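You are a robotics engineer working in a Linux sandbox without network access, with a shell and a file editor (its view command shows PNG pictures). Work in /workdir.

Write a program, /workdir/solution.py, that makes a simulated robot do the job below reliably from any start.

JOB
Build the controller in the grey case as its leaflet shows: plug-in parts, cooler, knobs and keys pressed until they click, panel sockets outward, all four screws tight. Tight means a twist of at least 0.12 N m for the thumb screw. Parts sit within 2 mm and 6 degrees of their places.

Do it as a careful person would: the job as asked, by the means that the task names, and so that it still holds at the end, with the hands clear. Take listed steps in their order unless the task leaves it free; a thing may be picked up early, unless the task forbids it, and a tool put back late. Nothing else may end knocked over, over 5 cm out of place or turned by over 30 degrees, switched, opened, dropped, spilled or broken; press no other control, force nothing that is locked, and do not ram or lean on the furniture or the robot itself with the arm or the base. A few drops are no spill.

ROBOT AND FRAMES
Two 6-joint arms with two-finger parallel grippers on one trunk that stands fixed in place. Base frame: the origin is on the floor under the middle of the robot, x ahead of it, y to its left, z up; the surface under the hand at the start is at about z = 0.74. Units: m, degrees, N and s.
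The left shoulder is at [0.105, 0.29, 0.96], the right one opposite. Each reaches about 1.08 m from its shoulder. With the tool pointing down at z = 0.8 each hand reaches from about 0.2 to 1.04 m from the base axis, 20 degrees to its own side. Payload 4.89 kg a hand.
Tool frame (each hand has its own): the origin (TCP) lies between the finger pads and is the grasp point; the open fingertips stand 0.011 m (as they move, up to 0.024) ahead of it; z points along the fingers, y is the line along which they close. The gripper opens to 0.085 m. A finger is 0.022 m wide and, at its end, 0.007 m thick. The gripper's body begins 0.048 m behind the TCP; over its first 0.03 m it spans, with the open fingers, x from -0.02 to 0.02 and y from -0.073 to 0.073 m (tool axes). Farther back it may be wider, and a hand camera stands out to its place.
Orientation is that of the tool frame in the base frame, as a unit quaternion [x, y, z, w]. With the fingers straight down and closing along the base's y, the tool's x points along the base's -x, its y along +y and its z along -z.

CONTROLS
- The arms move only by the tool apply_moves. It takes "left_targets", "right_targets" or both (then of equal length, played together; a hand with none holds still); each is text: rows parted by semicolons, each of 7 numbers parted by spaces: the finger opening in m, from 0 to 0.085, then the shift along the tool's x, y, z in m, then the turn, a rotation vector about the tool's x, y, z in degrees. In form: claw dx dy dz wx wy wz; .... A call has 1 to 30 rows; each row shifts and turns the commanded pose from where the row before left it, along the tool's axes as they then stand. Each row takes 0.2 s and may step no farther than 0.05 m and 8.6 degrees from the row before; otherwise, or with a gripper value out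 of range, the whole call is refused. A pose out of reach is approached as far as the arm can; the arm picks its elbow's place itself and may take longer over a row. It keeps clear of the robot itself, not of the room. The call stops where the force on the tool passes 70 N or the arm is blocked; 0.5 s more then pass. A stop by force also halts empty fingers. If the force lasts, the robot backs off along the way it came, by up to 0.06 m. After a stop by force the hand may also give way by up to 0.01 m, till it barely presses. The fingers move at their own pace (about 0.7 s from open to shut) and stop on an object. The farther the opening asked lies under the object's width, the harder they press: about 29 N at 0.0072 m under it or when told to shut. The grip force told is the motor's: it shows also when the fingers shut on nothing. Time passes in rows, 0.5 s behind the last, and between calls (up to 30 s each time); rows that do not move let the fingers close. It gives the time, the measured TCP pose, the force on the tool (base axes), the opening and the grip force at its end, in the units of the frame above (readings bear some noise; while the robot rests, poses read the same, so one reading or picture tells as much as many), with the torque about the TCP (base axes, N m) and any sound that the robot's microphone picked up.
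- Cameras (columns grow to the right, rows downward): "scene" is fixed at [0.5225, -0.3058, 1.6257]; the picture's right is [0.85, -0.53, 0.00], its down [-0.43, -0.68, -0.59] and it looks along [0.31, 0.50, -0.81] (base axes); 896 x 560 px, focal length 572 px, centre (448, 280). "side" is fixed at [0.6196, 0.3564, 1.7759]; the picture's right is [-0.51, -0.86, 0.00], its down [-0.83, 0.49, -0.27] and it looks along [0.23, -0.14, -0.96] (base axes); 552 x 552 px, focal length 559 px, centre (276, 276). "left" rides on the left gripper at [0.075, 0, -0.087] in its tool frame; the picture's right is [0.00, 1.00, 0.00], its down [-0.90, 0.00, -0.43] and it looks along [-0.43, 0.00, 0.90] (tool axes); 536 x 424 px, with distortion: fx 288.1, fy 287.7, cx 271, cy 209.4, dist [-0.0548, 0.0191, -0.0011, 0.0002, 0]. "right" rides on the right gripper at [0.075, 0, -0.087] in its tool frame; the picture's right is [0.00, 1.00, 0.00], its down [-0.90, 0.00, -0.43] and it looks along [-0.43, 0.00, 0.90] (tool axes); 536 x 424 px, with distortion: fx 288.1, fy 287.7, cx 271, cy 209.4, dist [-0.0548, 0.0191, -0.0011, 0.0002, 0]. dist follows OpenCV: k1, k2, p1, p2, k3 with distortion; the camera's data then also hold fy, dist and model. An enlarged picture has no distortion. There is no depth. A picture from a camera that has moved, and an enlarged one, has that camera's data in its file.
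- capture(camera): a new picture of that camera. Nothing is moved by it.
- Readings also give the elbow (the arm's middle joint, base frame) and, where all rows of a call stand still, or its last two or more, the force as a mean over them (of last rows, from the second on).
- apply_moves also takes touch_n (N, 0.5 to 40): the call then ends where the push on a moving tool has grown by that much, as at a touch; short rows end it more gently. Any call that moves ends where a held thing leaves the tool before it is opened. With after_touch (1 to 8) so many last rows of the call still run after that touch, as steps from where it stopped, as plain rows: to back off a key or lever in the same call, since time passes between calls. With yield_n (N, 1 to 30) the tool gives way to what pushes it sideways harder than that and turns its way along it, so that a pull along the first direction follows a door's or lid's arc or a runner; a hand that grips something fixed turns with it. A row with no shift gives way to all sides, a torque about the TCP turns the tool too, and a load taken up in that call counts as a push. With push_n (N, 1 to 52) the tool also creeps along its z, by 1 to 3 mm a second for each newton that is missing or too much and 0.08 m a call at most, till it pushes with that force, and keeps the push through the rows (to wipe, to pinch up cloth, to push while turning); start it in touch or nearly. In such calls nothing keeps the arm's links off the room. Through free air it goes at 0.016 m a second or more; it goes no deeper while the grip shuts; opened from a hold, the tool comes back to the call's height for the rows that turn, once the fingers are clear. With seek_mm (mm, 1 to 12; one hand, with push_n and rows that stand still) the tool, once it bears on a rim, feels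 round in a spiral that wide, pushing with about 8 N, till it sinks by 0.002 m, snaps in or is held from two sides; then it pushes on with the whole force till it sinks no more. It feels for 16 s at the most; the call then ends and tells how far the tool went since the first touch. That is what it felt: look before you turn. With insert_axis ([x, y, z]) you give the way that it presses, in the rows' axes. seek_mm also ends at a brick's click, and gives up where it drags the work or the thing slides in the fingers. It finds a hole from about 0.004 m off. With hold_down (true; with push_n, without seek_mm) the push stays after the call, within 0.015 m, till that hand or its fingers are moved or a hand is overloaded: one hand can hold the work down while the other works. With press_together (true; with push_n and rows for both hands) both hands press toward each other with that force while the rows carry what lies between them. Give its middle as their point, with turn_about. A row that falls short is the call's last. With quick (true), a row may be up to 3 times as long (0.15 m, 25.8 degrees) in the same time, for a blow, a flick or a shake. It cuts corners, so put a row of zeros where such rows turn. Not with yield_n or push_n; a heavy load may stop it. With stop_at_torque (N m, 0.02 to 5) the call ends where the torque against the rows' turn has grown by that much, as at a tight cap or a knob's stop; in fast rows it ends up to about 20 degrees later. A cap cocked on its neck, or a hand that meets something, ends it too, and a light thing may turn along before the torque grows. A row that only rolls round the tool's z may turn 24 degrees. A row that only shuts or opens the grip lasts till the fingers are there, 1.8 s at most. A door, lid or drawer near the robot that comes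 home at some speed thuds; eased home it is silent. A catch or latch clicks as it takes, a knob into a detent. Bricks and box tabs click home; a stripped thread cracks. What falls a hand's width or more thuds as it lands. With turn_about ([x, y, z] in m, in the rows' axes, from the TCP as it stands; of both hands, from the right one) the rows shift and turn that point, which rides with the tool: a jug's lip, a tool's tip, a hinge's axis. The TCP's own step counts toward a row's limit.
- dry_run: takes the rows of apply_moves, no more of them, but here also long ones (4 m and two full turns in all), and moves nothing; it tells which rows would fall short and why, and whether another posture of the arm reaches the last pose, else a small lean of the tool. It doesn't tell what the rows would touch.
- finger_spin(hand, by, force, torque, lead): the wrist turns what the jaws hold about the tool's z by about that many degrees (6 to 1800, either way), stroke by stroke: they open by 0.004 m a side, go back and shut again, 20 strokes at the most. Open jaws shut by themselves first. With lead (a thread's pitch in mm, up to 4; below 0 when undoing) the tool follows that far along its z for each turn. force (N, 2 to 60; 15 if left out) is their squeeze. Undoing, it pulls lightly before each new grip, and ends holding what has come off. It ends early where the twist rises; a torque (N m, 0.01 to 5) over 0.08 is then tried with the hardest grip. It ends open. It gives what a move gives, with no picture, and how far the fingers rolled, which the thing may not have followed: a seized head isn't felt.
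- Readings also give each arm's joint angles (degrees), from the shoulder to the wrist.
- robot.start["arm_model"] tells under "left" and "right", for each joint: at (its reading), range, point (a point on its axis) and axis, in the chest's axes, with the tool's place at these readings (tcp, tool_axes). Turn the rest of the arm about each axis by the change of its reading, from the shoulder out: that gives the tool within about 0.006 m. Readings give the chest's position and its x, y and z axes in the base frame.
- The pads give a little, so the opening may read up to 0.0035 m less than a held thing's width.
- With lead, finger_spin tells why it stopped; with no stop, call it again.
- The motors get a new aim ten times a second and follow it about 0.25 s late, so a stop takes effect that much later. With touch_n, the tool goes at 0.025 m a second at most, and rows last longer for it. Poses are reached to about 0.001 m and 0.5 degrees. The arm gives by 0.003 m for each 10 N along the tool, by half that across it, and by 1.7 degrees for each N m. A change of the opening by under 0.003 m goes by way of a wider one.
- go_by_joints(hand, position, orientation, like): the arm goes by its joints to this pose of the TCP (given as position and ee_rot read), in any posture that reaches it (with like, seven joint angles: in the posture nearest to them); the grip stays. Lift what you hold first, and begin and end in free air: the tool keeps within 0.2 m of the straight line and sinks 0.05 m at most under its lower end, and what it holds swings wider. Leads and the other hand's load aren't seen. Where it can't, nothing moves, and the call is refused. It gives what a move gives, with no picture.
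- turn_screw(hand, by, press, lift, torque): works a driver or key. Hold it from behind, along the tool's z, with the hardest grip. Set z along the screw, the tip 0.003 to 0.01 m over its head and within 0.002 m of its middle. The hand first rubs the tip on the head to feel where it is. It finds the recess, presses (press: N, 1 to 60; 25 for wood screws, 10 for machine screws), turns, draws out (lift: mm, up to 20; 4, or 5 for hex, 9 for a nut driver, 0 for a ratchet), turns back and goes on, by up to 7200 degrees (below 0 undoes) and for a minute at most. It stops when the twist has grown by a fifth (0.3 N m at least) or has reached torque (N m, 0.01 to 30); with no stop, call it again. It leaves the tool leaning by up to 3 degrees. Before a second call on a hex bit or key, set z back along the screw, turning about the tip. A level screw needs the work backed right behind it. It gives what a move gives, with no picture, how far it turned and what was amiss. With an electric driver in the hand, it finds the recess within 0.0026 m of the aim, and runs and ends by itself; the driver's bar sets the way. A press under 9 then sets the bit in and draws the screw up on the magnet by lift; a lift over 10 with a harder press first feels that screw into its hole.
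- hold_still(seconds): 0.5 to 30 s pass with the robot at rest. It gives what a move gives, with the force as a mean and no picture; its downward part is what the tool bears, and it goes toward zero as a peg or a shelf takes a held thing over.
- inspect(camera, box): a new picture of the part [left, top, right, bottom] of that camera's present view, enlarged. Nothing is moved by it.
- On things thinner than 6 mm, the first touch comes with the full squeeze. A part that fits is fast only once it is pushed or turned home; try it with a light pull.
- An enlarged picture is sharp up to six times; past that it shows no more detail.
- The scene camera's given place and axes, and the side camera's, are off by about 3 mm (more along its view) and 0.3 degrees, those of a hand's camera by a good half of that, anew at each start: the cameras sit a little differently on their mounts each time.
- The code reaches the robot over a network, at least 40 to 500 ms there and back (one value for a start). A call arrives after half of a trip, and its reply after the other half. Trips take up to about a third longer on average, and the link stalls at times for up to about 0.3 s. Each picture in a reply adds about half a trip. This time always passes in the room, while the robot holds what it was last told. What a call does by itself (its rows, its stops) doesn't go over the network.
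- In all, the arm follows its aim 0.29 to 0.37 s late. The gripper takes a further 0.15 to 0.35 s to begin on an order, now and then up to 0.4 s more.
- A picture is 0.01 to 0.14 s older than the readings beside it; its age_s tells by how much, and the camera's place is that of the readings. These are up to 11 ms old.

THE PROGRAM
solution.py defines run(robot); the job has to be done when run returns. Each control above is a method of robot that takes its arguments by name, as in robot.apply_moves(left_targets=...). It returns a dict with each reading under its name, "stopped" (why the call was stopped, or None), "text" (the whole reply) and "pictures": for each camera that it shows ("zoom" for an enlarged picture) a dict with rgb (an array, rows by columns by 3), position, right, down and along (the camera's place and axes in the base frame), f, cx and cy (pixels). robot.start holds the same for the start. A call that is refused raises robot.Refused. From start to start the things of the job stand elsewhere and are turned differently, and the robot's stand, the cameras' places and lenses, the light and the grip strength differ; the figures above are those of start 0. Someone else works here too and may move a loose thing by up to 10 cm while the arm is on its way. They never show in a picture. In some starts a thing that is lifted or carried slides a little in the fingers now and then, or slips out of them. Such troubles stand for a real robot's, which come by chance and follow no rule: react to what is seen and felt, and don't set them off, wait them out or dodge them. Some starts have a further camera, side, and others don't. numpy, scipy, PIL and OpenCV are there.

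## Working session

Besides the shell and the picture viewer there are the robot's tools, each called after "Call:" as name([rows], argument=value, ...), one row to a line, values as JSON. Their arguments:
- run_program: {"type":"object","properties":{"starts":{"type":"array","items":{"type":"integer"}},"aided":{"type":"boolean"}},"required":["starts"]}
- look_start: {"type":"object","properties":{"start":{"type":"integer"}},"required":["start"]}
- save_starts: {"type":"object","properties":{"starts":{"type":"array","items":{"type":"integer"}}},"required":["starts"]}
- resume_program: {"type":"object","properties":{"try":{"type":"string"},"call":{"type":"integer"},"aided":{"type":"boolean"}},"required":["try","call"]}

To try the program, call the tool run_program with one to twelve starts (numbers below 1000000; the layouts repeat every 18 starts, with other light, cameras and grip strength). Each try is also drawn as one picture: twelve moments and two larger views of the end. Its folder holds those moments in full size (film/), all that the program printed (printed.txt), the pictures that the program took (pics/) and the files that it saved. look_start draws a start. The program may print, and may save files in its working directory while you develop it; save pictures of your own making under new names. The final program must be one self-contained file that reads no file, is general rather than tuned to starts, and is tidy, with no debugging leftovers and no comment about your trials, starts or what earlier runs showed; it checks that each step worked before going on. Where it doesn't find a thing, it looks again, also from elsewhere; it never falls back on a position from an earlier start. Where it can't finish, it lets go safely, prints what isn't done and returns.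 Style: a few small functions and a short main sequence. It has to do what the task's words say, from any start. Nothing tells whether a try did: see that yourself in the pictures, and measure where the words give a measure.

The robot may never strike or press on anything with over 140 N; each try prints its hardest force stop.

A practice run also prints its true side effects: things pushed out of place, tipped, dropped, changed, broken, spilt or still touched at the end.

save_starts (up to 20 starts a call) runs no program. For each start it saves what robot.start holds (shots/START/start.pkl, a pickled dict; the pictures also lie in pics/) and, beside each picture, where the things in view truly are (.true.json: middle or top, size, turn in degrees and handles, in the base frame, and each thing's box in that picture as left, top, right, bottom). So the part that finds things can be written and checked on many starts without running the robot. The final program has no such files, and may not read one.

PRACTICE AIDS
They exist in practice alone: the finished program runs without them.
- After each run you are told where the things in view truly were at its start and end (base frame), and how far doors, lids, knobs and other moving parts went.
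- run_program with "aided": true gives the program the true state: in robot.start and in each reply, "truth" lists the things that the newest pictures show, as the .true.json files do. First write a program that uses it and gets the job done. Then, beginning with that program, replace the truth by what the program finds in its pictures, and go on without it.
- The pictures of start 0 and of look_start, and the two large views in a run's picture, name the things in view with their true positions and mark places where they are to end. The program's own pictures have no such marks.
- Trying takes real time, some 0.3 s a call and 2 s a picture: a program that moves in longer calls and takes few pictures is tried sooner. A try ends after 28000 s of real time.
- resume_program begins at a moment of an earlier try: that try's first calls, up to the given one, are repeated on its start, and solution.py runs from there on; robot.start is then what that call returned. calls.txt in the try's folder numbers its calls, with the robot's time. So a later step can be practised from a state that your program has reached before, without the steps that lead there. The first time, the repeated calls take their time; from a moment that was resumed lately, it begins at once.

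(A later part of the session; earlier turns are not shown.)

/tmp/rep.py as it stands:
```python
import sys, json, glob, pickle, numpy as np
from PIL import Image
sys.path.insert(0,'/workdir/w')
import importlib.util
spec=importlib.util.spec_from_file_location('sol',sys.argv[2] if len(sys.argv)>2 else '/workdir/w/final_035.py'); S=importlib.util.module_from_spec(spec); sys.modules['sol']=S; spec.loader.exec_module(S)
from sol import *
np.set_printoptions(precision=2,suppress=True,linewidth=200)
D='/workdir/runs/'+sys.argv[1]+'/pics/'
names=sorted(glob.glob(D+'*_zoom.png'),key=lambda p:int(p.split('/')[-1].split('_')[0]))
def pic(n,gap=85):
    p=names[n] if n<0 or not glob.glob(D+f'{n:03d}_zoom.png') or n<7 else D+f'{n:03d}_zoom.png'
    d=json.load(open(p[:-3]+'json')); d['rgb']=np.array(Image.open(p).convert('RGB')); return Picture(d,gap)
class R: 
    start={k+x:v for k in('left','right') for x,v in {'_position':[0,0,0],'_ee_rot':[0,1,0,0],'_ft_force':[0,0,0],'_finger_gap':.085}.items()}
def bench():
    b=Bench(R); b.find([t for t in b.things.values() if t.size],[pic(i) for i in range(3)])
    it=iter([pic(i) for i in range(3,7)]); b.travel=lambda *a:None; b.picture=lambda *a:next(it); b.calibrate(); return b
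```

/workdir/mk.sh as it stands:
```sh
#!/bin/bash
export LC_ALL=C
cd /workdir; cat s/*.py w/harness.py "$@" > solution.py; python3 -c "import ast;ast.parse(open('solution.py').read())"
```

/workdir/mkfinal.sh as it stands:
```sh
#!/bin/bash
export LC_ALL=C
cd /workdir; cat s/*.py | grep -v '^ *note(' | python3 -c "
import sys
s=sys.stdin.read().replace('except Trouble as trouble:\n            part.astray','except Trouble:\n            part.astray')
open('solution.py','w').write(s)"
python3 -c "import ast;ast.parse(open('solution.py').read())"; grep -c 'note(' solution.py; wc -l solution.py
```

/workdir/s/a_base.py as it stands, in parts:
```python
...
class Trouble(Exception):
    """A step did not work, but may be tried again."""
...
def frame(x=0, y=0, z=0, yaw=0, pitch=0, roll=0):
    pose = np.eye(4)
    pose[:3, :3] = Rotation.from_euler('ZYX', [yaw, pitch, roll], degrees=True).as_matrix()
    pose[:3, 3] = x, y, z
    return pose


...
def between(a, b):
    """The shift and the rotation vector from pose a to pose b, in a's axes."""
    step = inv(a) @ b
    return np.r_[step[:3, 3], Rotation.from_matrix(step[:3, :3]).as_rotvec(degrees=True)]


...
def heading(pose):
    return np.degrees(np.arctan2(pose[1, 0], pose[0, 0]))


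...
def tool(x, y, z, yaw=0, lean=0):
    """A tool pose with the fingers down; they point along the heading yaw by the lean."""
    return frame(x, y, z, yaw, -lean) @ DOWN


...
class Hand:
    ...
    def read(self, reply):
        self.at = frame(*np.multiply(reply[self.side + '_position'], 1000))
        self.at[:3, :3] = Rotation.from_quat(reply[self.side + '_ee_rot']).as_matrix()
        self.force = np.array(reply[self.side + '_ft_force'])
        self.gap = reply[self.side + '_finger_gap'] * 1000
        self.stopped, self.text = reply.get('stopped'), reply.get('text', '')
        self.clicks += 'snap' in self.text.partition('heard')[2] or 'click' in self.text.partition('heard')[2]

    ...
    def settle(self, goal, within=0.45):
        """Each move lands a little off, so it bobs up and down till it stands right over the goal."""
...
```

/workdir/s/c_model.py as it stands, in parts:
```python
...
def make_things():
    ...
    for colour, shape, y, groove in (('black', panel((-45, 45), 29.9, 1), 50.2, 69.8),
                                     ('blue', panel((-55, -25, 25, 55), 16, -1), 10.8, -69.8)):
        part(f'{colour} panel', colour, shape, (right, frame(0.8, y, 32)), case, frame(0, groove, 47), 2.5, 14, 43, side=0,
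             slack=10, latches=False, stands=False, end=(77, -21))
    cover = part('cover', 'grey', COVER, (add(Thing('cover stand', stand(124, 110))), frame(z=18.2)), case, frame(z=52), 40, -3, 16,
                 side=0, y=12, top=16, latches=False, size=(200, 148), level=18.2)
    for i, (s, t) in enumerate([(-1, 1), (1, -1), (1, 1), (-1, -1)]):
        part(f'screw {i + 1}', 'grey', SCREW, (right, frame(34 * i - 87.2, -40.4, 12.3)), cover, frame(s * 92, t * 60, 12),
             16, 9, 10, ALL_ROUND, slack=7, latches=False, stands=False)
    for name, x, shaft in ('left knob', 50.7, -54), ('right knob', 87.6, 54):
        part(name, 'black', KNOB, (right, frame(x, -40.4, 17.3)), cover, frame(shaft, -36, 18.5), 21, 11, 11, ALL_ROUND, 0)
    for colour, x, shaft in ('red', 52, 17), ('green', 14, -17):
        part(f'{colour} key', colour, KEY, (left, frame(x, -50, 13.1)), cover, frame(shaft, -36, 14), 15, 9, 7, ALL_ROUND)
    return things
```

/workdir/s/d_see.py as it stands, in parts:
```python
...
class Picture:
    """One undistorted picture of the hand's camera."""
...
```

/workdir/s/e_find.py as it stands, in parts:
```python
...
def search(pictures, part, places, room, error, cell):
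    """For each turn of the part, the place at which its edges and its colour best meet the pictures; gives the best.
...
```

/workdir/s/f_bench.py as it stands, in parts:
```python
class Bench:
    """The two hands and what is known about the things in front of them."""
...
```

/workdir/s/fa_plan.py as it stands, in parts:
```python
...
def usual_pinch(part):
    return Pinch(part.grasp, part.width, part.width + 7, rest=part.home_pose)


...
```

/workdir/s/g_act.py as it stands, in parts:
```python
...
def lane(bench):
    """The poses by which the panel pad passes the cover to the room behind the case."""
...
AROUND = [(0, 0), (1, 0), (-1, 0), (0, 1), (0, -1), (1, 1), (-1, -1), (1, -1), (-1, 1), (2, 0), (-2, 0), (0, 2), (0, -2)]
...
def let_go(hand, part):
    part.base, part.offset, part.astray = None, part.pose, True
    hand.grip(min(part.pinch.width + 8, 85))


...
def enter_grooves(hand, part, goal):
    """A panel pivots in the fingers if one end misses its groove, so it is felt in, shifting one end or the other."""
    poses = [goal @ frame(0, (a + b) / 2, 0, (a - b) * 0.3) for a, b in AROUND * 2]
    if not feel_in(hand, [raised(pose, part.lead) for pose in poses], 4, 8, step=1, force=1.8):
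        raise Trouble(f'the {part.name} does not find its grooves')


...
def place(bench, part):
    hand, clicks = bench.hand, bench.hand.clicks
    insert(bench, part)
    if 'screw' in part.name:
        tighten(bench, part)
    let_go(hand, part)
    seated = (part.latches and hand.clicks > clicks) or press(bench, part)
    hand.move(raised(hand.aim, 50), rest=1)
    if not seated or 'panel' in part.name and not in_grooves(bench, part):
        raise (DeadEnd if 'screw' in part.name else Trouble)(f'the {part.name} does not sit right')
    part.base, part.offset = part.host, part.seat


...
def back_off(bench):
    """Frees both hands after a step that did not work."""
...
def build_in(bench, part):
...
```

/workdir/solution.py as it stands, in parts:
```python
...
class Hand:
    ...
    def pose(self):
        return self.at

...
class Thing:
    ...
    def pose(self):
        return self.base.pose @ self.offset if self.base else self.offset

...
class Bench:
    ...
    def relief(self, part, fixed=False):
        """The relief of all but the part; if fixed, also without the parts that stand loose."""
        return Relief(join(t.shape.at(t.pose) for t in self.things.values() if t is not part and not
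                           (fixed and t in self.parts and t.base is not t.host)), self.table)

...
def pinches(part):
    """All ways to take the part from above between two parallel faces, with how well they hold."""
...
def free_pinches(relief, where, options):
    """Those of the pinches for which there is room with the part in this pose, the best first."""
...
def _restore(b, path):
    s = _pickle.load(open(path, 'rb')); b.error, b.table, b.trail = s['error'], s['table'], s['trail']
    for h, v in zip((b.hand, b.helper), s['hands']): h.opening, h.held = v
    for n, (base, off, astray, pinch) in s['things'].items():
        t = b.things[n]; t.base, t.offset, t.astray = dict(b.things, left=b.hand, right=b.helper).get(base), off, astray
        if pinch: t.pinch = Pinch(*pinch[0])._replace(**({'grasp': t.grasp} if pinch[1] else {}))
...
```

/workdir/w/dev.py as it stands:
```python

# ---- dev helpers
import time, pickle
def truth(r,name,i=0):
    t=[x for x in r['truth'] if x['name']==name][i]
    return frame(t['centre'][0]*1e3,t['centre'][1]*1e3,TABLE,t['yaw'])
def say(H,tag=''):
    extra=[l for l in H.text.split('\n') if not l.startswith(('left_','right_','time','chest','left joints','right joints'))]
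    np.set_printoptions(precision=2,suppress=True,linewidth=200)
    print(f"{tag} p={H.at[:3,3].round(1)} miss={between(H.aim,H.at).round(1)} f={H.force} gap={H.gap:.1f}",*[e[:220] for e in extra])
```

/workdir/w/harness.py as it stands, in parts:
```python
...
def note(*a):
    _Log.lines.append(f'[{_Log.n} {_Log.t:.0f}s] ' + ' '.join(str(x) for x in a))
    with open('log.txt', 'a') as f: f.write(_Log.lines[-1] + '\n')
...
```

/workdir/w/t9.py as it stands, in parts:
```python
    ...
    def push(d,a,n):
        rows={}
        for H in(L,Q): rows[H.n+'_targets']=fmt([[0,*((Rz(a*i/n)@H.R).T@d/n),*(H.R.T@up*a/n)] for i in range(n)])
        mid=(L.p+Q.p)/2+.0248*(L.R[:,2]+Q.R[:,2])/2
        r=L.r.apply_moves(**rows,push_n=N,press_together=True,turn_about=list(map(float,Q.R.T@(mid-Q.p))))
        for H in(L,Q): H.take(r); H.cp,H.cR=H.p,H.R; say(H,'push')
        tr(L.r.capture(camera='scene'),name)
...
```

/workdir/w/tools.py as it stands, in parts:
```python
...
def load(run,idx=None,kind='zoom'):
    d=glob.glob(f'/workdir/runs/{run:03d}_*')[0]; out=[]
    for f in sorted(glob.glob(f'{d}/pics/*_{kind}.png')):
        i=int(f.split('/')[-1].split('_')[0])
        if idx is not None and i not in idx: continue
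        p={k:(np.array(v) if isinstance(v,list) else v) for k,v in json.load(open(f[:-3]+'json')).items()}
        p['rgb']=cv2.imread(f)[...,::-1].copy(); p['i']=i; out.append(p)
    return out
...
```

```bash
cd /workdir; W=420 w/lg 037_start110; ./mkfinal.sh; cmp solution.py w/final_035.py
```

```text
[1 1279s] . 7 [749. 102.4 879.4] f [0.4 -0.3 -0.3] g 16.1/29
[1 1279s] e [1.35 0.65 1.85 0.23 0.12 0.32] 7
[2 1279s] fit sees [0.02 -0.09 0. 0. 0. 0.01] 0.80 
[3 1279s] fit <genexpr> [0.06 0.01 -0.26 0. 0.84 0. ] 0.82 
[3 1279s] fit <genexpr> [0.06 0.01 -0.26 0. 0.84 0. ] 0.82 
[4 1281s] . 1 [750.3 103.2 879.2] f [-0.1 0.2 -0.2] g 16.1/29
[4 1281s] e [0.06 1.45 1.78 -0.11 0.38 -0.25] 1
[5 1284s] . 5 {'touch_n': 8} [749.3 102.6 831.8] f [-0.3 -0.6 0.4] g 16.1/29
[5 1284s] e [1.05 0.86 1.17 -0.11 0.38 -0.25] 5
[6 1285s] . 1 [749.9 102.1 831.9] f [-0.1 0.5 -0.3] g 16.1/29
[6 1285s] e [0.45 0.35 0.78 -0.11 0.38 -0.25] 1
[7 1286s] . 1 [749.9 102.3 830.9] f [0.1 -0.6 0. ] g 16.1/29
[7 1286s] e [0.45 0.55 0.38 -0.11 0.38 -0.25] 1
[8 1287s] . 1 [750.3 102.7 831.8] f [1.1 0.6 -0.2] g 16.1/29
[8 1287s] e [0.05 0.95 0.88 -0.11 0.38 -0.25] 1
[9 1288s] . 1 [750.3 102.7 831.9] f [0.1 0. -0.4] g 16.1/29
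[9 1288s] e [0.03 0.95 -0.62 0.12 -0.19 0.21] 1
[10 1289s] . 1 [749.9 102.1 832.6] f [0.1 -0.3 -0.3] g 16.1/29
[10 1289s] e [0.44 0.35 0.08 0.12 -0.19 0.21] 1
[11 1290s] . 1 [749.8 101.9 831.9] f [-0.5 0.2 0. ] g 16.1/28
[11 1290s] e [0.54 0.15 -0.63 0.12 -0.19 0.21] 1
[12 1291s] . 1 [750.9 101.6 832.4] f [0.9 0.8 0.9] g 16.1/29
[12 1291s] e [-0.55 -0.16 0.29 -0.11 0.38 -0.25] 1
[13 1292s] . 1 [751.2 102.6 831.4] f [-0.7 -0.4 -0.8] g 16.1/29
[13 1292s] e [-0.86 0.84 -0.11 -0.11 0.38 -0.25] 1
[14 1293s] . 1 [751. 102.7 832.4] f [-0.2 -0.7 -0.5] g 16.1/29
[14 1293s] e [-0.66 0.94 0.29 0.12 -0.19 0.32] 1
[15 1294s] . 1 [750. 102.1 831.3] f [-0.8 -0.5 -0.3] g 16.1/28
[15 1294s] e [0.34 0.35 -0.02 0.12 -0.19 0.32] 1
[16 1295s] . 1 [750.2 102.1 833. ] f [0.4 0.9 -0.9] g 16.1/28
[16 1295s] e [0.14 0.35 -0.32 0.12 -0.19 -0.25] 1
[16 1295s] over [-0.06 0.35 -14.02 0.12 -0.19 -0.25]
[17 1298s] . 10 {'push_n': 10} [749.7 102.2 823. ] f [-6.4 2.9 10.4] g 16.1/29
[18 1301s] . 10 {'push_n': 10} [749.7 102.2 823. ] f [-5.5 2.7 10.1] g 16.1/29
[19 1303s] . 8 {'push_n': 1} [749.8 102.2 823. ] f [-2.3 1. 0.7] g 16.1/29
[19 1303s] light [0.48 0.45 -4.03 0. 0.04 -0.25] 0
[20 1303s] fit <genexpr> [0.18 0.02 -0.45 0.15 1.71 0. ] 0.90 
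[20 1303s] fit <genexpr> [0.19 0.02 -0.48 0.11 1.72 -0. ] 0.90 
[20 1303s] part [-0.42 -1.2 4.55 -1.75 -0.16 0.24]
[21 1368s] . finger 1 {'hand': 'left', 'by': 1800, 'torque': 0.18, 'lead': 0.7} [746.2 102.5 820.8] f [0.7 -0.2 -0.1] g 24.9/0 fingers rolled: 1070.0 strokes: 7
[22 1430s] . finger 1 {'hand': 'left', 'by': 1800, 'torque': 0.18, 'lead': 0.7} [747.1 102.5 818.1] f [0.8 -0.1 -0.6] g 24.1/0 fingers rolled: 900.0 strokes: 6
[23 1490s] . finger 1 {'hand': 'left', 'by': 1800, 'torque': 0.18, 'lead': 0.7} [747. 102.5 818. ] f [0. 0.9 -0.4] g 24.1/0 fingers rolled: 382.0 strokes: 7 stopped: the twist at the wrist rose to the torque asked for
[24 1490s] real 321
0
1570 solution.py
```

```bash
cd /workdir; grep -n -A32 '^def insert' s/*.py | cut -d- -f3- ; python3 - <<'E'
import glob,re,collections,numpy as np
L=collections.defaultdict(list); seeks=[]
for f in sorted(glob.glob('/workdir/runs/0[23]*/log.txt')):
    part=None; lines=open(f).read().split('\n')
    for i,l in enumerate(lines):
        m=re.search(r'== place (.*)',l)
        if m: part=m[1]
        m=re.search(r'\] light \[(.*?)\]',l)
        if m and part: L[re.sub(r' \d','',part)].append(-float(m[1].split()[2]))
        if 'seek_mm' in l: seeks.append((f.split('/')[3],part,L[re.sub(r' \d','',part or '')][-1:], re.sub(' +',' ',l)[60:400], [x for x in lines[i+1:i+5] if '] seek' in x][:1]))
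for k,v in L.items(): print(k,len(v),np.percentile(v,[0,5,50,90,95,100]).round(1))
print(sorted(L['screw'])[-25:])
for s in seeks[-45:]: print(s)
E
```

```text
s/g_act.py:268:def insert(bench, part):
    """Brings the held part into its guides and pushes it down them."""
    hand, host, clicks = bench.hand, part.host, bench.hand.clicks
    clear_of_walls = frame(x=-5 if part.name == 'fan' else 0) @ part.seat
    above = raised(clear_of_walls @ inv(part.offset), 62)
    if part.name == 'cover':
        bench.travel(host.pose @ above)
    else:
        bench.hover(host, above)
    in_hand(bench, part, AS_SLID)
    goal, way_down = (host.pose @ pose @ inv(part.offset) for pose in (part.seat, clear_of_walls))
    hand.move(raised(way_down, 62))
    if hand.feel(raised(way_down, part.lead + 4), 15, 8) > 6:
        raise Trouble(f'the {part.name} met something over its place')
    if 'panel' in part.name:
        enter_grooves(hand, part, goal)
    else:
        hand.settle(raised(goal, part.lead + 3))
    note('over', between(goal, hand.at))
    short = hand.push(10, goal)
    note('light', between(goal, hand.at), hand.clicks - clicks)
    if short > part.slack and 'panel' not in part.name:
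        short = hand.push(12, goal, seek_mm=3)
        note('seek', between(goal, hand.at), hand.clicks - clicks)
    if hand.clicks == clicks and not -5 < short < part.slack + 1:
        raise Trouble(f'the {part.name} does not go into its place')
    for force in 15, 20:
        if part.latches and hand.clicks == clicks:
            hand.push(force, goal)
            note('hard', force, between(goal, hand.at), hand.clicks - clicks)


def tighten(bench, part):
board 82 [ 0.   0.2  0.7 12.1 12.3 12.7]
red card 43 [0.4 0.5 0.8 1.9 2.  3.5]
power brick 39 [0.5 0.7 3.3 3.6 3.9 4.5]
relay 35 [0.7 1.  3.4 3.8 4.  6.4]
fan 39 [-0.   0.3  0.8  8.2 16.5 21.1]
battery 39 [0.6 0.7 3.2 3.9 4.  6.8]
cooler 35 [0.6 0.6 1.  7.6 8.  8.3]
black panel 58 [-5.1 -0.5  0.7  2.3 14.1 20.9]
screw 80 [-26.6   4.    4.6   5.9   7.5   9.6]
left knob 23 [-2.6 -2.  -0.6 -0.4 -0.3  0. ]
red key 23 [-6.5 -0.5  0.3  0.8  0.9  1. ]
cover 45 [-2.  -1.5 -0.5  0.6  2.6  7.2]
blue card 35 [-0.   0.3  0.7  3.2  3.9  5. ]
blue panel 46 [-0.2 -0.1  0.5  1.2  1.3  2. ]
right knob 20 [-1.2 -1.1 -0.6 -0.3 -0.1 -0.1]
green key 21 [-1.1 -0.1  0.4  0.7  0.8  6.2]
[4.8, 4.82, 4.84, 4.84, 4.85, 4.9, 4.93, 4.94, 4.97, 4.98, 5.3, 5.48, 5.51, 5.71, 5.78, 5.81, 5.9, 5.96, 6.01, 6.11, 7.43, 8.82, 9.03, 9.08, 9.58]
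('021_start37', 'board', [8.56], '2.7 780.1] f [-1.6 0.7 5.2] g 30.1/30 the left tool went since the first touch: [-0.0004, 0.0008, -0.0078] stopped in row 10 (left hand): it sank and bears again, or is held from two sides; the commanded pose is now the measured one', ['[53 111s] seek [-0.23  0.72 -0.56 -0.71 -0.07  0.06] 0'])
('021_start38', 'board', [7.57], '.1 780.4] f [-1. 0.2 0.6] g 30.3/25 the left tool went since the first touch: [-0.0034, -0.0007, -0.0005] stopped in row 10 (left hand): it sank and bears again, or is held from two sides; the commanded pose is now the measured one', ['[57 113s] seek [ 3.69 -0.77  0.03 -0.09 -0.68  1.53] 0'])
('021_start51', 'cover', [7.22], '76.8 817.8] f [-1.1 -1. 11.5] g 39.9/31 the left tool went since the first touch: [-0.004, 0.0026, -0.0079]', ['[421 742s] seek [ 2.56 -4.07  0.89  0.2  -0.71  1.66] 0'])
('025_start38', 'black panel', [20.87], ' 63.6 816. ] f [-0.2 -0.1 1. ] g 2.4/20 the left tool went since the first touch: [0.0004, 0.0003, -0.003] stopped in row 10 (left hand): it sank and bears again, or is held from two sides; the commanded pose is now the measured one', ['[1025 1872s] seek [  0.75   0.22 -17.77   1.13   1.5    0.52] 0'])
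('025_start38', 'black panel', [18.53], ' 60.5 796.1] f [0. 0. 0.7] g 2.4/19 the left tool went since the first touch: [0.0012, -0.0025, -0.0223] stopped in row 10 (left hand): it sank and bears again, or is held from two sides; the commanded pose is now the measured one', ['[1038 1894s] seek [-2.    1.33  4.15 -0.15  8.24 -1.11] 0'])
('025_start38', 'screw 3', [9.08], ' -29. 821.8] f [-1.1 0.4 0.6] g 16.0/25 the left tool went since the first touch: [0.0005, -0.0002, -0.005] stops so far: 1, the hardest at 70 N stopped in row 10 (left hand): it sank and bears again, or is held from two sides; the commanded pose is now the measured one', ['[1817 4031s] seek [-0.27 -0.57 -3.37 -0.12  0.78  0.09] 0'])
('025_start38', 'screw 4', [9.03], ' 157.2 823.2] f [-0.8 -0.6 1. ] g 15.9/25 the left tool went since the first touch: [-0.0003, 0.0003, -0.0003] stops so far: 1, the hardest at 70 N stopped in row 10 (left hand): it sank and bears again, or is held from two sides; the commanded pose is now the measured one', ['[1858 4256s] seek [ 0.81  0.66 -3.85  0.57 -0.53  0.12] 0'])
('026_start39', 'board', [8.23], '0.5 781.3] f [-0.5 -1.7 0. ] g 30.2/30 the left tool went since the first touch: [0.0, 0.0007, -0.0079] stopped in row 10 (left hand): it sank and bears again, or is held from two sides; the commanded pose is now the measured one', ['[50 103s] seek [ 0.16  0.52  0.18 -0.94 -0.1   0.03] 0'])
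('027_start53', 'cooler', [7.77], '23.4 790.2] f [ 0.5 -0.7 0. ] g 22.0/31 the left tool went since the first touch: [-0.0017, -0.0003, -0.0069] heard: snap stopped in row 10 (left hand): it sank and bears again, or is held from two sides; the commanded pose is now the measured one', ['[283 438s] seek [ 1.19 -0.3  -0.86 -0.11 -0.23  0.17] 1'])
('027_start53', 'screw 3', [7.43], '84.7 821.5] f [-0.2 -1.1 0.3] g 15.6/30 the left tool went since the first touch: [-0.0015, 0.0002, -0.0004] stopped in row 10 (left hand): it sank and bears again, or is held from two sides; the commanded pose is now the measured one', ['[540 1144s] seek [ 1.79 -0.03 -3.64  0.34 -0.53 -0.08] 0'])
('027_start53', 'screw 4', [9.58], '269.8 823.1] f [0.7 0. 1.2] g 16.1/31 the left tool went since the first touch: [-0.001, 0.0007, -0.006] stopped in row 10 (left hand): it sank and bears again, or is held from two sides; the commanded pose is now the measured one', ['[580 1364s] seek [ 0.3   0.36 -3.71  0.12 -0.2   0.31] 0'])
('027_start56', 'fan', [6.4], '08.6 794.5] f [4.6 6.3 8.1] g 40.0/27 the left tool went since the first touch: [-0.0035, 0.0008, -0.0003]', ['[263 560s] seek [ 0.82 -4.29 -6.2  -0.41 -0.64  0.86] 0'])
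('027_start56', 'fan', [6.6], '10.3 793.9] f [1.2 0.9 7.5] g 40.0/27 the left tool went since the first touch: [-0.0025, 0.0041, -0.0005]', ['[278 604s] seek [ 3.72 -2.93 -5.91  0.46 -2.02 -0.1 ] 0'])
('027_start56', 'screw 3', [8.82], '95.5 821.8] f [0.4 0.4 1.8] g 15.9/28 the left tool went since the first touch: [0.0007, -0.0004, -0.0043] stopped in row 10 (left hand): it sank and bears again, or is held from two sides; the commanded pose is now the measured one', ['[596 1613s] seek [-0.63 -0.62 -3.81 -0.23  0.81 -0.61] 0'])
('027_start60', 'cooler', [8.27], '09. 789.7] f [-0.8 -1.5 -0.1] g 22.0/28 the left tool went since the first touch: [-0.0003, -0.0012, -0.0069] heard: snap stopped in row 10 (left hand): it sank and bears again, or is held from two sides; the commanded pose is now the measured one', ['[386 720s] seek [ 1.13 -0.95 -1.07  0.12 -0.17  0.12] 1'])
('027_start61', 'fan', [14.45], '40.4 791.2] f [-0.3 -1.1 2.3] g 40.0/24 the left tool went since the first touch: [-0.0006, -0.0004, -0.014] stopped in row 10 (left hand): it sank and bears again, or is held from two sides; the commanded pose is now the measured one', ['[269 428s] seek [-0.7   0.21 -0.45  0.09 -0.84 -0.21] 0'])
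('027_start63', 'fan', [16.91], '4.2 807.2] f [-2.4 -4.5 7.7] g 39.8/40 the left tool went since the first touch: [0.0006, 0.0013, 0.0002]', ['[280 462s] seek [  2.53   1.1  -17.     0.08  -0.01  -1.19] 0'])
('027_start63', 'fan', [16.45], '3. 791.7] f [-1.7 -0.4 1.1] g 39.8/40 the left tool went since the first touch: [0.0015, 0.0001, -0.0155] stopped in row 10 (left hand): it sank and bears again, or is held from two sides; the commanded pose is now the measured one', ['[294 494s] seek [-0.34  1.41 -0.85  2.6  -2.37 -0.78] 0'])
('027_start63', 'cooler', [7.99], '8.8 789.2] f [0.1 0.2 1.7] g 22.0/40 the left tool went since the first touch: [-0.0019, -0.0019, -0.0068] heard: snap stopped in row 10 (left hand): it sank and bears again, or is held from two sides; the commanded pose is now the measured one', ['[332 557s] seek [ 1.44 -1.93 -1.09 -0.11 -0.4  -0.05] 1'])
('028_start64', 'fan', [21.12], '9.9 786.7] f [-0.6 0.1 1.7] g 39.8/42 the left tool went since the first touch: [-0.0011, 0.0022, -0.0235] stopped in row 10 (left hand): it sank and bears again, or is held from two sides; the commanded pose is now the measured one', ['[414 777s] seek [-1.71 -2.67  2.14  3.08 -2.56  0.89] 0'])
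('028_start65', 'board', [8.62], '0.7 782.1] f [-0.8 0.2 2.5] g 30.2/29 the left tool went since the first touch: [-0.0009, 0.0007, -0.0078] stopped in row 10 (left hand): it sank and bears again, or is held from two sides; the commanded pose is now the measured one', ['[51 118s] seek [ 0.94  0.63 -0.32 -0.34 -0.2  -0.02] 0'])
('028_start66', 'board', [8.78], '69. 779.8] f [-0.7 -0.2 2.8] g 29.9/35 the left tool went since the first touch: [0.0002, 0.0004, -0.0082] stopped in row 10 (left hand): it sank and bears again, or is held from two sides; the commanded pose is now the measured one', ['[110 260s] seek [-0.43  0.35  0.42 -0.32 -0.36  0.74] 0'])
('028_start69', 'board', [7.46], '7.6 780.9] f [-0.3 0.4 1. ] g 29.9/26 the left tool went since the first touch: [-0.0014, 0.0, -0.0064] stopped in row 10 (left hand): it sank and bears again, or is held from two sides; the commanded pose is now the measured one', ['[64 117s] seek [ 1.07 -0.03 -0.56 -0.58  0.37  0.04] 0'])
('028_start69', 'blue card', [5.01], '94.3 790.9] f [-0.5 0.2 -0.1] g 7.9/25 the left tool went since the first touch: [-0.0015, 0.0002, -0.0034] heard: snap stopped in row 10 (left hand): it sank and bears again, or is held from two sides; the commanded pose is now the measured one', ['[348 618s] seek [ 2.2   0.18 -1.42  0.12 -0.36  0.32] 1'])
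('028_start69', 'cooler', [6.72], '6.3 790.2] f [0.3 0.2 0.6] g 22.1/26 the left tool went since the first touch: [-0.0002, -0.0001, -0.0007] heard: snap stopped in row 8 (left hand): it sank and bears again, or is held from two sides; the commanded pose is now the measured one', ['[464 844s] seek [ 1.26 -0.03 -1.12  0.11 -0.4   0.21] 1'])
('028_start69', 'green key', [6.2], '195. 821.4] f [-1. 0.3 1.6] g 14.6/26 the left tool went since the first touch: [-0.001, 0.0003, -0.004] heard: snap stopped in row 10 (left hand): it sank and bears again, or is held from two sides; the commanded pose is now the measured one', ['[725 1320s] seek [ 1.79  0.68 -0.22  0.34  0.06 -0.11] 1'])
('028_start71', 'board', [7.97], '4.6 779.6] f [-0.2 0. 0.9] g 29.9/25 the left tool went since the first touch: [0.0, 0.0008, -0.0078] stopped in row 10 (left hand): it sank and bears again, or is held from two sides; the commanded pose is now the measured one', ['[48 105s] seek [-0.09  0.95  0.12 -0.52 -0.11 -0.15] 0'])
('028_start71', 'relay', [6.43], '1.3 792.1] f [0.6 1.2 0.1] g 20.9/25 the left tool went since the first touch: [-0.0005, 0.0028, -0.0055] heard: snap stopped in row 10 (left hand): it sank and bears again, or is held from two sides; the commanded pose is now the measured one', ['[343 625s] seek [ 1.18  2.06 -0.63  0.23 -0.04 -0.29] 1'])
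('029_start77', 'cooler', [7.45], '19.7 790. ] f [0. 0.6 1.2] g 22.3/27 the left tool went since the first touch: [-0.0005, -0.0017, -0.0069] heard: snap stopped in row 10 (left hand): it sank and bears again, or is held from two sides; the commanded pose is now the measured one', ['[401 853s] seek [ 0.38 -1.49 -0.84  0.12 -0.4   0.08] 1'])
('030_start84', 'board', [8.98], '8.5 785.8] f [ 1. -0.1 2.1] g 30.1/26 the left tool went since the first touch: [-0.0002, 0.0006, -0.0078] stopped in row 10 (left hand): it sank and bears again, or is held from two sides; the commanded pose is now the measured one', ['[57 126s] seek [ 0.07  0.86 -0.38 -0.95 -0.16 -0.15] 0'])
('032_start81', 'board', [12.35], '34.1 781. ] f [-0.3 -1.3 0. ] g 30.4/44 the left tool went since the first touch: [0.0, 0.002, -0.0081] stopped in row 10 (left hand): it sank and bears again, or is held from two sides; the commanded pose is now the measured one', ['[102 1204s] seek [-0.67  1.92 -3.75 -0.35 -0.19  0.29] 0'])
('032_start81', 'board', [12.48], '33.4 780.9] f [0.1 0.1 0. ] g 29.9/45 the left tool went since the first touch: [-0.0001, 0.0012, -0.0081] stopped in row 10 (left hand): it sank and bears again, or is held from two sides; the commanded pose is now the measured one', ['[150 1338s] seek [-0.75  1.2  -3.38 -0.5  -0.08 -0.24] 0'])
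('032_start81', 'board', [12.07], '33.2 782. ] f [-0.2 -0.6 0.2] g 29.8/45 the left tool went since the first touch: [0.0003, 0.0011, -0.0082] stopped in row 10 (left hand): it sank and bears again, or is held from two sides; the commanded pose is now the measured one', ['[199 1468s] seek [-0.53  1.31 -3.58 -0.86  0.04  0.06] 0'])
('032_start81', 'board', [12.5], '33.3 780.3] f [0.3 0. 1.1] g 29.9/45 the left tool went since the first touch: [0.0001, 0.0014, -0.0081] stopped in row 10 (left hand): it sank and bears again, or is held from two sides; the commanded pose is now the measured one', ['[250 1599s] seek [-0.15  1.25 -3.6  -0.48 -0.1   0.08] 0'])
('032_start81', 'board', [12.03], '36.3 780.3] f [ 0.8 -1.4 0.4] g 29.8/45 the left tool went since the first touch: [-0.0027, 0.0032, -0.0003] stopped in row 10 (left hand): it sank and bears again, or is held from two sides; the commanded pose is now the measured one', ['[302 1734s] seek [ 2.44  4.2  -3.41  0.08 -0.54  0.6 ] 0'])
('032_start81', 'board', [11.94], '35.9 781.2] f [0.8 0.5 3.2] g 29.9/45 the left tool went since the first touch: [-0.0003, 0.0017, -0.0081] stopped in row 10 (left hand): it sank and bears again, or is held from two sides; the commanded pose is now the measured one', ['[352 1866s] seek [-0.36  1.47 -3.64 -0.53 -0.12 -0.46] 0'])
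('032_start81', 'board', [12.28], '35.4 779.9] f [-1.3 0.6 3.1] g 29.9/45 the left tool went since the first touch: [0.0006, 0.0015, -0.0081] stopped in row 10 (left hand): it sank and bears again, or is held from two sides; the commanded pose is now the measured one', ['[403 2004s] seek [-0.37  1.71 -3.56 -0.24 -0.27  0.28] 0'])
('032_start81', 'board', [12.32], '36.2 782.1] f [-0.5 0.1 1.7] g 29.9/45 the left tool went since the first touch: [-0.0004, 0.0016, -0.0081] stopped in row 10 (left hand): it sank and bears again, or is held from two sides; the commanded pose is now the measured one', ['[455 2140s] seek [-0.24  1.85 -3.83 -0.63 -0.23  0.25] 0'])
('032_start81', 'board', [11.99], '35.7 781. ] f [-1.4 0. 2.5] g 29.9/45 the left tool went since the first touch: [-0.0001, 0.0014, -0.0081] stopped in row 10 (left hand): it sank and bears again, or is held from two sides; the commanded pose is now the measured one', ['[499 2268s] seek [-0.21  1.19 -3.59 -0.43 -0.07  0.4 ] 0'])
('032_start81', 'board', [12.57], '36.1 780.3] f [1.3 0.3 0.3] g 29.9/45 the left tool went since the first touch: [-0.0001, 0.002, -0.0085] stopped in row 10 (left hand): it sank and bears again, or is held from two sides; the commanded pose is now the measured one', ['[547 2405s] seek [-0.33  1.72 -3.27 -0.83 -0.91  0.38] 0'])
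('032_start81', 'board', [11.54], '39.3 780.5] f [1.8 5.7 7.4] g 30.0/45 the left tool went since the first touch: [-0.0028, 0.0038, -0.0013]', ['[599 2552s] seek [ 2.95  4.4  -2.74 -0.13  0.07  2.71] 0'])
('032_start81', 'board', [12.66], '38.8 780.9] f [-1.2 -0.3 0.6] g 29.9/45 the left tool went since the first touch: [0.0003, 0.0017, -0.0082] stopped in row 10 (left hand): it sank and bears again, or is held from two sides; the commanded pose is now the measured one', ['[649 2681s] seek [-0.92  1.47 -3.76 -0.65  0.05  0.09] 0'])
('032_start81', 'board', [12.33], '38.9 781. ] f [-0.5 -0.5 -0.3] g 29.5/44 the left tool went since the first touch: [0.0007, 0.0018, -0.0081] stopped in row 10 (left hand): it sank and bears again, or is held from two sides; the commanded pose is now the measured one', ['[701 2813s] seek [-0.27  1.23 -3.53 -0.58 -0.31 -0.04] 0'])
('034_start89', 'board', [5.9], '3.9 780. ] f [-1.7 0.9 1.9] g 30.0/43 the left tool went since the first touch: [-0.001, -0.0031, -0.0054] stopped in row 10 (left hand): it sank and bears again, or is held from two sides; the commanded pose is now the measured one', ['[55 129s] seek [ 0.75 -3.37  0.01  0.06 -0.93  0.62] 0'])
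('034_start94', 'board', [8.82], '9.4 781.2] f [0.4 1.2 0.2] g 30.1/39 the left tool went since the first touch: [-0.0002, -0.0001, -0.0079] stopped in row 10 (left hand): it sank and bears again, or is held from two sides; the commanded pose is now the measured one', ['[58 118s] seek [ 0.24  0.57 -0.33 -0.62  0.1   0.14] 0'])
```

```bash
cd /workdir; cat w/ed.py; python3 - <<'E'
p='/workdir/s/g_act.py'; s=open(p).read()
def rep(a,b):
    global s
    assert s.count(a)==1,a
    s=s.replace(a,b)
rep('''def insert(bench, part):
''','''def enter_hole(hand, part, goal):
    """A screw may tilt in the fingers if its tip is dragged, so it is lifted from one spot to the next."""
    for step in AROUND:
        hand.settle(frame(*np.multiply(step, 1.4), part.lead + 3) @ goal)
        short = hand.push(10, goal)
        note('peck', step, between(goal, hand.at))
        if 0 < short < part.slack:
            return
    raise Trouble(f'the {part.name} does not find its hole')


def insert(bench, part):
''')
rep('''    if 'panel' in part.name:
        enter_grooves(hand, part, goal)
''','''    if 'screw' in part.name:
        return enter_hole(hand, part, goal)
    if 'panel' in part.name:
        enter_grooves(hand, part, goal)
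''')
open(p,'w').write(s)
p='/workdir/s/c_model.py'; s=open(p).read()
rep('slack=7,','slack=6.3,')
open(p,'w').write(s)
E
cat > /tmp/r3.py <<'E'
exec(open('/tmp/rep.py').read())
b=bench(); T=b.things
trail=lane(b)
out=dict(error=b.error,table=b.table,trail=trail,poses={n:t.offset for n,t in T.items() if t.base is None})
pickle.dump(out,open('/workdir/w/st110.pkl','wb'))
for n,p in out['poses'].items(): print(n,p[:3,3],heading(p))
E
python3 /tmp/r3.py 036_start110
cat > w/t18base.py <<'E'

def _setup(robot):
    note('START', robot.start.get('stopped'), '|', robot.start['text'].replace('\n', ' / ')[-500:])
    b = Bench(robot); T = b.things; s = _pickle.load(open('/workdir/w/st110.pkl', 'rb'))
    b.error, b.table, b.trail = s['error'], s['table'], s['trail']
    for n, p in s['poses'].items(): T[n].offset = p
    T['case'].offset = frame(686.9, 193.3, b.table, -89.34)
    T['panel pad'].offset = frame(876.4, 162.4, b.table + 13, -89.74)
    T['parts pad'].offset = frame(-5) @ T['parts pad'].offset
    part = T['screw 3']
    for p in b.parts[:b.parts.index(part)]: p.base, p.offset = p.host, p.seat
    h = b.hand
    part.pinch = usual_pinch(part); part.base, part.offset = h, frame(2.4, 0.26, 0.1) @ inv(part.grasp)
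    return b, h, part
E
cat > w/t18.py <<'E'

def test(robot):
    import json
    from PIL import Image
    b, h, part = _setup(robot)
    def pic(n):
        p = f'/workdir/runs/036_start110/pics/{n}_zoom.'
        d = json.load(open(p + 'json')); d['rgb'] = np.array(Image.open(p + 'png').convert('RGB')); return Picture(d, 85)
    b.overviews.append({(425 if p.tool[1, 3] > 300 else 125): p for p in map(pic, (628, 631))})
    let_go(h, part)
    back_off(b)
    keep = b.overview; b.overview = lambda: (setattr(b, 'overview', keep), b.overviews[0])[1]
    build_in(b, part)
    note('DONE')
E
./mk.sh w/t18base.py w/t18.py
```

```text
def sub(p,a,b,new):
    p='/workdir/'+p; s=open(p).read(); i=s.index(a); j=s.index(b,i) if b else len(s); open(p,'w').write(s[:i]+new+s[j:])
def rep(p,a,new,n=1):
    p='/workdir/'+p; s=open(p).read(); assert a in s,a; assert n==0 or s.count(a)==n,(a,s.count(a)); open(p,'w').write(s.replace(a,new))
case [863.82 186.13 739.46] -97.43672184501133
parts pad [882.55 426.37 752.46] -104.43143492628928
panel pad [909.06 -81.06 752.46] -87.77888274683714
board stand [678.54 459.24 739.46] -66.32877900640509
board [678.54 459.24 755.36] -66.32877900640509
cover stand [726.21 -82.85 739.46] -84.71343286137498
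cover [726.21 -82.85 757.66] -84.71343286137498
```

Call:
resume_program(try="036_start110", call=614)

```text
start 110: the program ran to its end; ended at 1512 s after 61 calls; force stops 0; side effects: none; picture: runs/038_start110/film.png
truly, at the start (base frame, m): controller case middle [0.861, 0.184, 0.764], turned -97.0 degrees; main board middle [0.677, 0.459, 0.78], turned -66.0 degrees; case fan middle [0.928, 0.363, 0.763], turned -105.0 degrees; input panel middle [0.916, -0.084, 0.764], turned -88.0 degrees; output panel middle [0.959, -0.082, 0.764], turned -88.0 degrees; controller cover middle [0.723, -0.086, 0.764], turned -85.0 degrees; plug-in relay middle [0.9, 0.469, 0.761], turned -15.0 degrees; power brick middle [0.888, 0.423, 0.759], turned -105.0 degrees; radio card middle [0.952, 0.456, 0.761], turned -105.0 degrees; input card middle [0.94, 0.409, 0.761], turned 75.0 degrees; backup battery middle [0.876, 0.376, 0.762], turned -105.0 degrees; processor cooler middle [0.842, 0.474, 0.764], turned -105.0 degrees; key cap middle [0.828, 0.424, 0.759], turned -105.0 degrees; key cap middle [0.819, 0.387, 0.759], turned -105.0 degrees; thumb screw middle [0.864, 0.001, 0.754], turned -88.0 degrees; thumb screw middle [0.865, -0.033, 0.754], turned -88.0 degrees
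truly, at the end (base frame, m): controller case middle [0.685, 0.193, 0.764], turned -89.0 degrees; main board middle [0.685, 0.193, 0.777], turned -89.0 degrees; input panel middle [0.613, 0.192, 0.767], turned -89.0 degrees; output panel middle [0.757, 0.194, 0.767], turned -89.0 degrees; controller cover middle [0.685, 0.193, 0.798], turned -89.0 degrees; key cap middle [0.823, 0.425, 0.759], turned -105.0 degrees; key cap middle [0.814, 0.388, 0.759], turned -104.0 degrees; thumb screw middle [0.743, 0.286, 0.793], turned -118.0 degrees; thumb screw middle [0.626, 0.1, 0.793], turned -109.0 degrees; thumb screw middle [0.773, 0.136, 0.748], turned -50.0 degrees; thumb screw middle [0.869, -0.095, 0.754], turned -88.0 degrees; encoder knob middle [0.87, -0.131, 0.761], turned -88.0 degrees; encoder knob middle [0.872, -0.168, 0.761], turned -88.0 degrees; lid rest middle [0.723, -0.086, 0.747], turned -85.0 degrees; board rest middle [0.677, 0.459, 0.747], turned -66.0 degrees; panel plate middle [0.908, -0.078, 0.746], turned -88.0 degrees
f(bench, *a, **k)
  File "solution.py", line 1538, in build_in
    pick_up(bench, part)
    ~~~~~~~^^^^^^^^^^^^^
  File "solution.py", line 1662, in g
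    return f(bench, *a, **k)
  File "solution.py", line 1507, in pick_up
    return make_room(bench, part)
  File "solution.py", line 1343, in make_room
    drag(bench, part)
    ~~~~^^^^^^^^^^^^^
  File "solution.py", line 1662, in g
    return f(bench, *a, **k)
  File "solution.py", line 1326, in drag
    raise DeadEnd(f'the {part.name} lies where the fingers cannot get it')
<run_path>.DeadEnd: the screw 3 lies where the fingers cannot get it
```

```bash
cd /workdir; head -1 runs/038_start110/log.txt; grep -E '==|SIGHT|peck|TROUBLE|rouble|DONE|CRASH|finger|real|press' runs/038_start110/log.txt | sed -E 's/ +/ /g' | cut -c1-260
```

```text
[0 0s] START the grip shut on nothing | 7, 1.0487] / right_ee_rot: [0.0, 1.0, 0.0, -0.003] / right_ft_force: [0.0, -0.3, 0.9] / right_mean force: [-0.22, 0.12, 0.13] / right_torque: [0.0, -0.01, 0.01] / right_finger_gap: 0.0 / right_grasp_force: 21.3 / right_joint angles: [-35.6, -22.6, 0.0, 121.6, 98.8, 90.1, -35.6] / right_elbow: [-0.0704, -0.3223, 1.3507] / chest position: [0.0002, -0.0, 0.9598] / chest axes: [[1.0, 0.0, 0.0], [0.0, 1.0, 0.0], [0.0, 0.0, 1.0]] / fingers rolled: 170.0 / strokes: 2 / stopped: the grip shut on nothing
[0 0s] START the grip shut on nothing | 7, 1.0487] / right_ee_rot: [0.0, 1.0, 0.0, -0.003] / right_ft_force: [0.0, -0.3, 0.9] / right_mean force: [-0.22, 0.12, 0.13] / right_torque: [0.0, -0.01, 0.01] / right_finger_gap: 0.0 / right_grasp_force: 21.3 / right_j
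[3 1351s] == build_in screw 3
[3 1351s] == pick_up screw 3
[19 1386s] SIGHT screw 3 (0.64, 287, array([770.08, 131.7 , 753.05]), 165) None
[19 1386s] SIGHT screw 3 (0.72, 249, array([773.44, 135.81, 747.32]), 85) None
[30 1421s] SIGHT screw 3 (0.75, 258, array([772.91, 136.28, 747.45]), 84) None
[34 1438s] == slide panel pad
[43 1463s] == pick_up screw 3
[59 1497s] SIGHT screw 3 (0.69, 262, array([773.14, 135.88, 746.98]), 84) None
[59 1497s] SIGHT screw 3 (0.71, 262, array([773.17, 135.94, 747.06]), 84) None
[61 1512s] == drag screw 3
[61 1512s] CRASH Traceback (most recent call last):
 raise DeadEnd(f'the {part.name} lies where the fingers cannot get it')
<run_path>.DeadEnd: the screw 3 lies where the fingers cannot get it
[61 1512s] real 220
```

```bash
cd /workdir; ls runs/038_start110; cp solution.py /tmp/dev.py; cat > /tmp/r4.py <<'E'
exec(open('/tmp/rep.py').read())
import os; os.chdir('/tmp')
b=S.Bench(R); S._restore(b,'/workdir/runs/038_start110/state0061.pkl'); part=b.things['screw 3']
print(part.pose, b.things['case'].pose[:3,3])
rel=b.relief(part); opts=list(pinches(part)); print(len(opts))
print(len(free_pinches(rel,part.pose,opts)))
for dx in 2,4,6,8,12,20,30:
    fr=free_pinches(rel,frame(dx)@part.pose,opts); print(dx,len(fr),fr and fr[0].worth)
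E
python3 /tmp/r4.py 036_start110 /tmp/dev.py; python3 -c "
from PIL import Image
i=Image.open('/workdir/runs/038_start110/loc0059.jpg'); i.resize((2000,int(i.height*2000/i.width))).save('/tmp/a.png')"
```

```text
calls.txt
film
film.png
fit0009_<genexpr>.jpg
fit0019_fitted.jpg
fit0030_fitted.jpg
fit0032_sees.jpg
fit0034_sees.jpg
fit0049_<genexpr>.jpg
fit0059_fitted.jpg
fit0061_sees.jpg
loc0019.jpg
loc0030.jpg
loc0059.jpg
log.txt
pics
printed.txt
solution.py
state0003.pkl
state0034.pkl
state0043.pkl
state0061.pkl
[[  0.07  -0.67  -0.74 765.39]
 [  0.07   0.74  -0.66 128.97]
 [  1.     0.     0.1  748.09]
 [  0.     0.     0.     1.  ]] [687.22 193.05 739.46]
64612
0
2 0 []
4 0 []
6 2 26.961964272550908
8 8 29.27075643013248
12 30 39.447959984389556
20 243 51.36098090055548
30 1320 63.498038337276725
```

View /tmp/a.png

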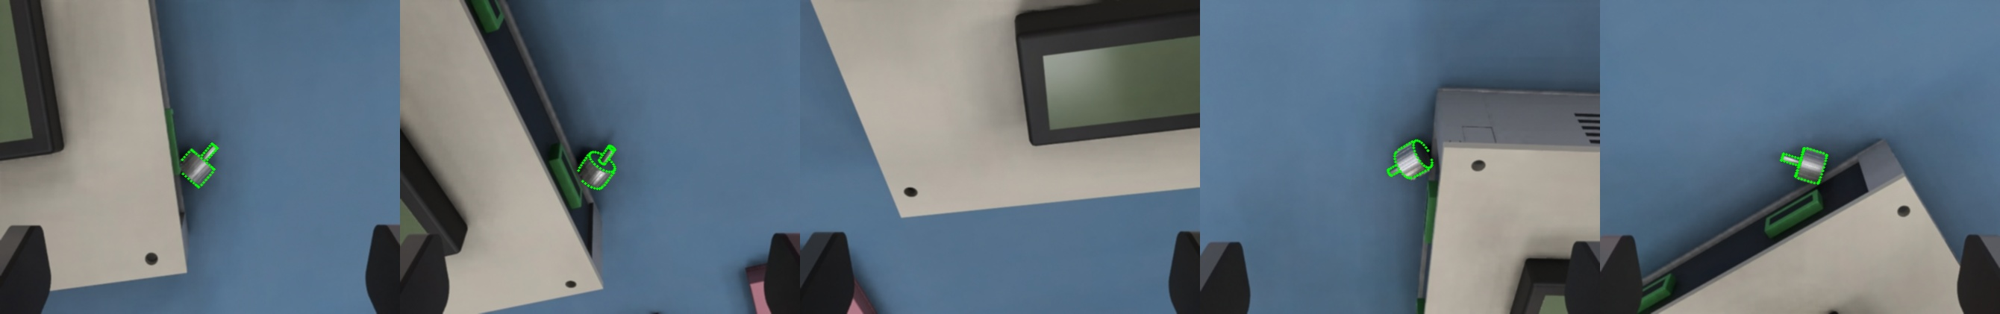

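```bash
cd /workdir; cat runs/*/log.txt | grep -o 'strokes: [0-9]* stopped.*' | sed 's/strokes: [0-9]* //' | sort | uniq -c; grep -n -A14 '^def tighten' s/g_act.py; grep -n -A14 '^def press' s/g_act.py;  grep -n -A16 '^def place' s/*.py; grep -n "def slide\|def bring_case\|def make_room\|def best_drag" s/*.py; awk 'length>125 {print FILENAME": "FNR": "length}' s/*.py
```

```text
      5 stopped: it turns too hard, or the strokes slip, at about 0.16 N m
      4 stopped: it turns too hard, or the strokes slip, at about 0.17 N m
      2 stopped: the jaws are shut, and hold nothing
     74 stopped: the twist at the wrist rose to the torque asked for
313:def tighten(bench, part):
314-    hand = bench.hand
315-    hand.held = 0
316-    for _ in range(7):
317-        hand.read(bench.robot.finger_spin(hand='left', by=1800, torque=0.18, lead=0.7))
318-        hand.aim = hand.at
319-        if hand.stopped:
320-            return
321-    raise DeadEnd(f'the {part.name} does not get tight')
322-
323-
324-def press(bench, part):
325-    """Presses on the part with the shut fingers; tells whether it then stands at the height of its seat."""
326-    hand = bench.hand
327-    top = part.host.pose @ part.seat @ tool(*part.grasp[:2, 3], part.top + tip(0), heading(part.grasp) + 180)
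324:def press(bench, part):
325-    """Presses on the part with the shut fingers; tells whether it then stands at the height of its seat."""
326-    hand = bench.hand
327-    top = part.host.pose @ part.seat @ tool(*part.grasp[:2, 3], part.top + tip(0), heading(part.grasp) + 180)
328-    hand.move(raised(top, 12), rest=1)
329-    hand.grip(0)
330-    short = hand.push(35 if part.latches else 8, top)
331-    note('top', between(top, hand.at))
332-    return abs(short) < 1.8
333-
334-
335-def in_grooves(bench, part):
336-    """Tells from above whether both ends of the panel are in their grooves."""
337-    bench.hover(part.host, viewpoint(part.seat[:3, 3] * (1, 0.8, 1), 90, 0, 260))
338-    part.offset = part.host.pose @ part.seat
s/g_act.py:344:def place(bench, part):
s/g_act.py-345-    hand, clicks = bench.hand, bench.hand.clicks
s/g_act.py-346-    insert(bench, part)
s/g_act.py-347-    if 'screw' in part.name:
s/g_act.py-348-        tighten(bench, part)
s/g_act.py-349-    let_go(hand, part)
s/g_act.py-350-    seated = (part.latches and hand.clicks > clicks) or press(bench, part)
s/g_act.py-351-    hand.move(raised(hand.aim, 50), rest=1)
s/g_act.py-352-    if not seated or 'panel' in part.name and not in_grooves(bench, part):
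s/g_act.py-353-        raise (DeadEnd if 'screw' in part.name else Trouble)(f'the {part.name} does not sit right')
s/g_act.py-354-    part.base, part.offset = part.host, part.seat
s/g_act.py-355-
s/g_act.py-356-
s/g_act.py-357-def pick_up(bench, part):
s/g_act.py-358-    """Gets the part into the left hand, wherever it is; a part that lies wedged is only drawn out."""
s/g_act.py-359-    over_host = viewpoint(part.seat[:3, 3] / 2, 90, 0, 240)
s/g_act.py-360-    if part.base is bench.helper:
s/fa_plan.py:124:def best_drag(relief, part):
s/g_act.py:9:def slide(bench, thing, way, span, height, lean, force):
s/g_act.py:41:def bring_case(bench):
s/g_act.py:200:def make_room(bench, part):
s/c_model.py: 36: 128
s/c_model.py: 48: 130
s/c_model.py: 134: 131
s/c_model.py: 140: 139
s/c_model.py: 149: 132
s/d_see.py: 15: 131
s/e_find.py: 60: 128
s/e_find.py: 182: 127
s/e_find.py: 208: 129
s/f_bench.py: 73: 132
s/f_bench.py: 74: 126
s/f_bench.py: 89: 126
s/f_bench.py: 170: 127
s/g_act.py: 56: 126
s/g_act.py: 369: 332
s/h_run.py: 22: 129
```

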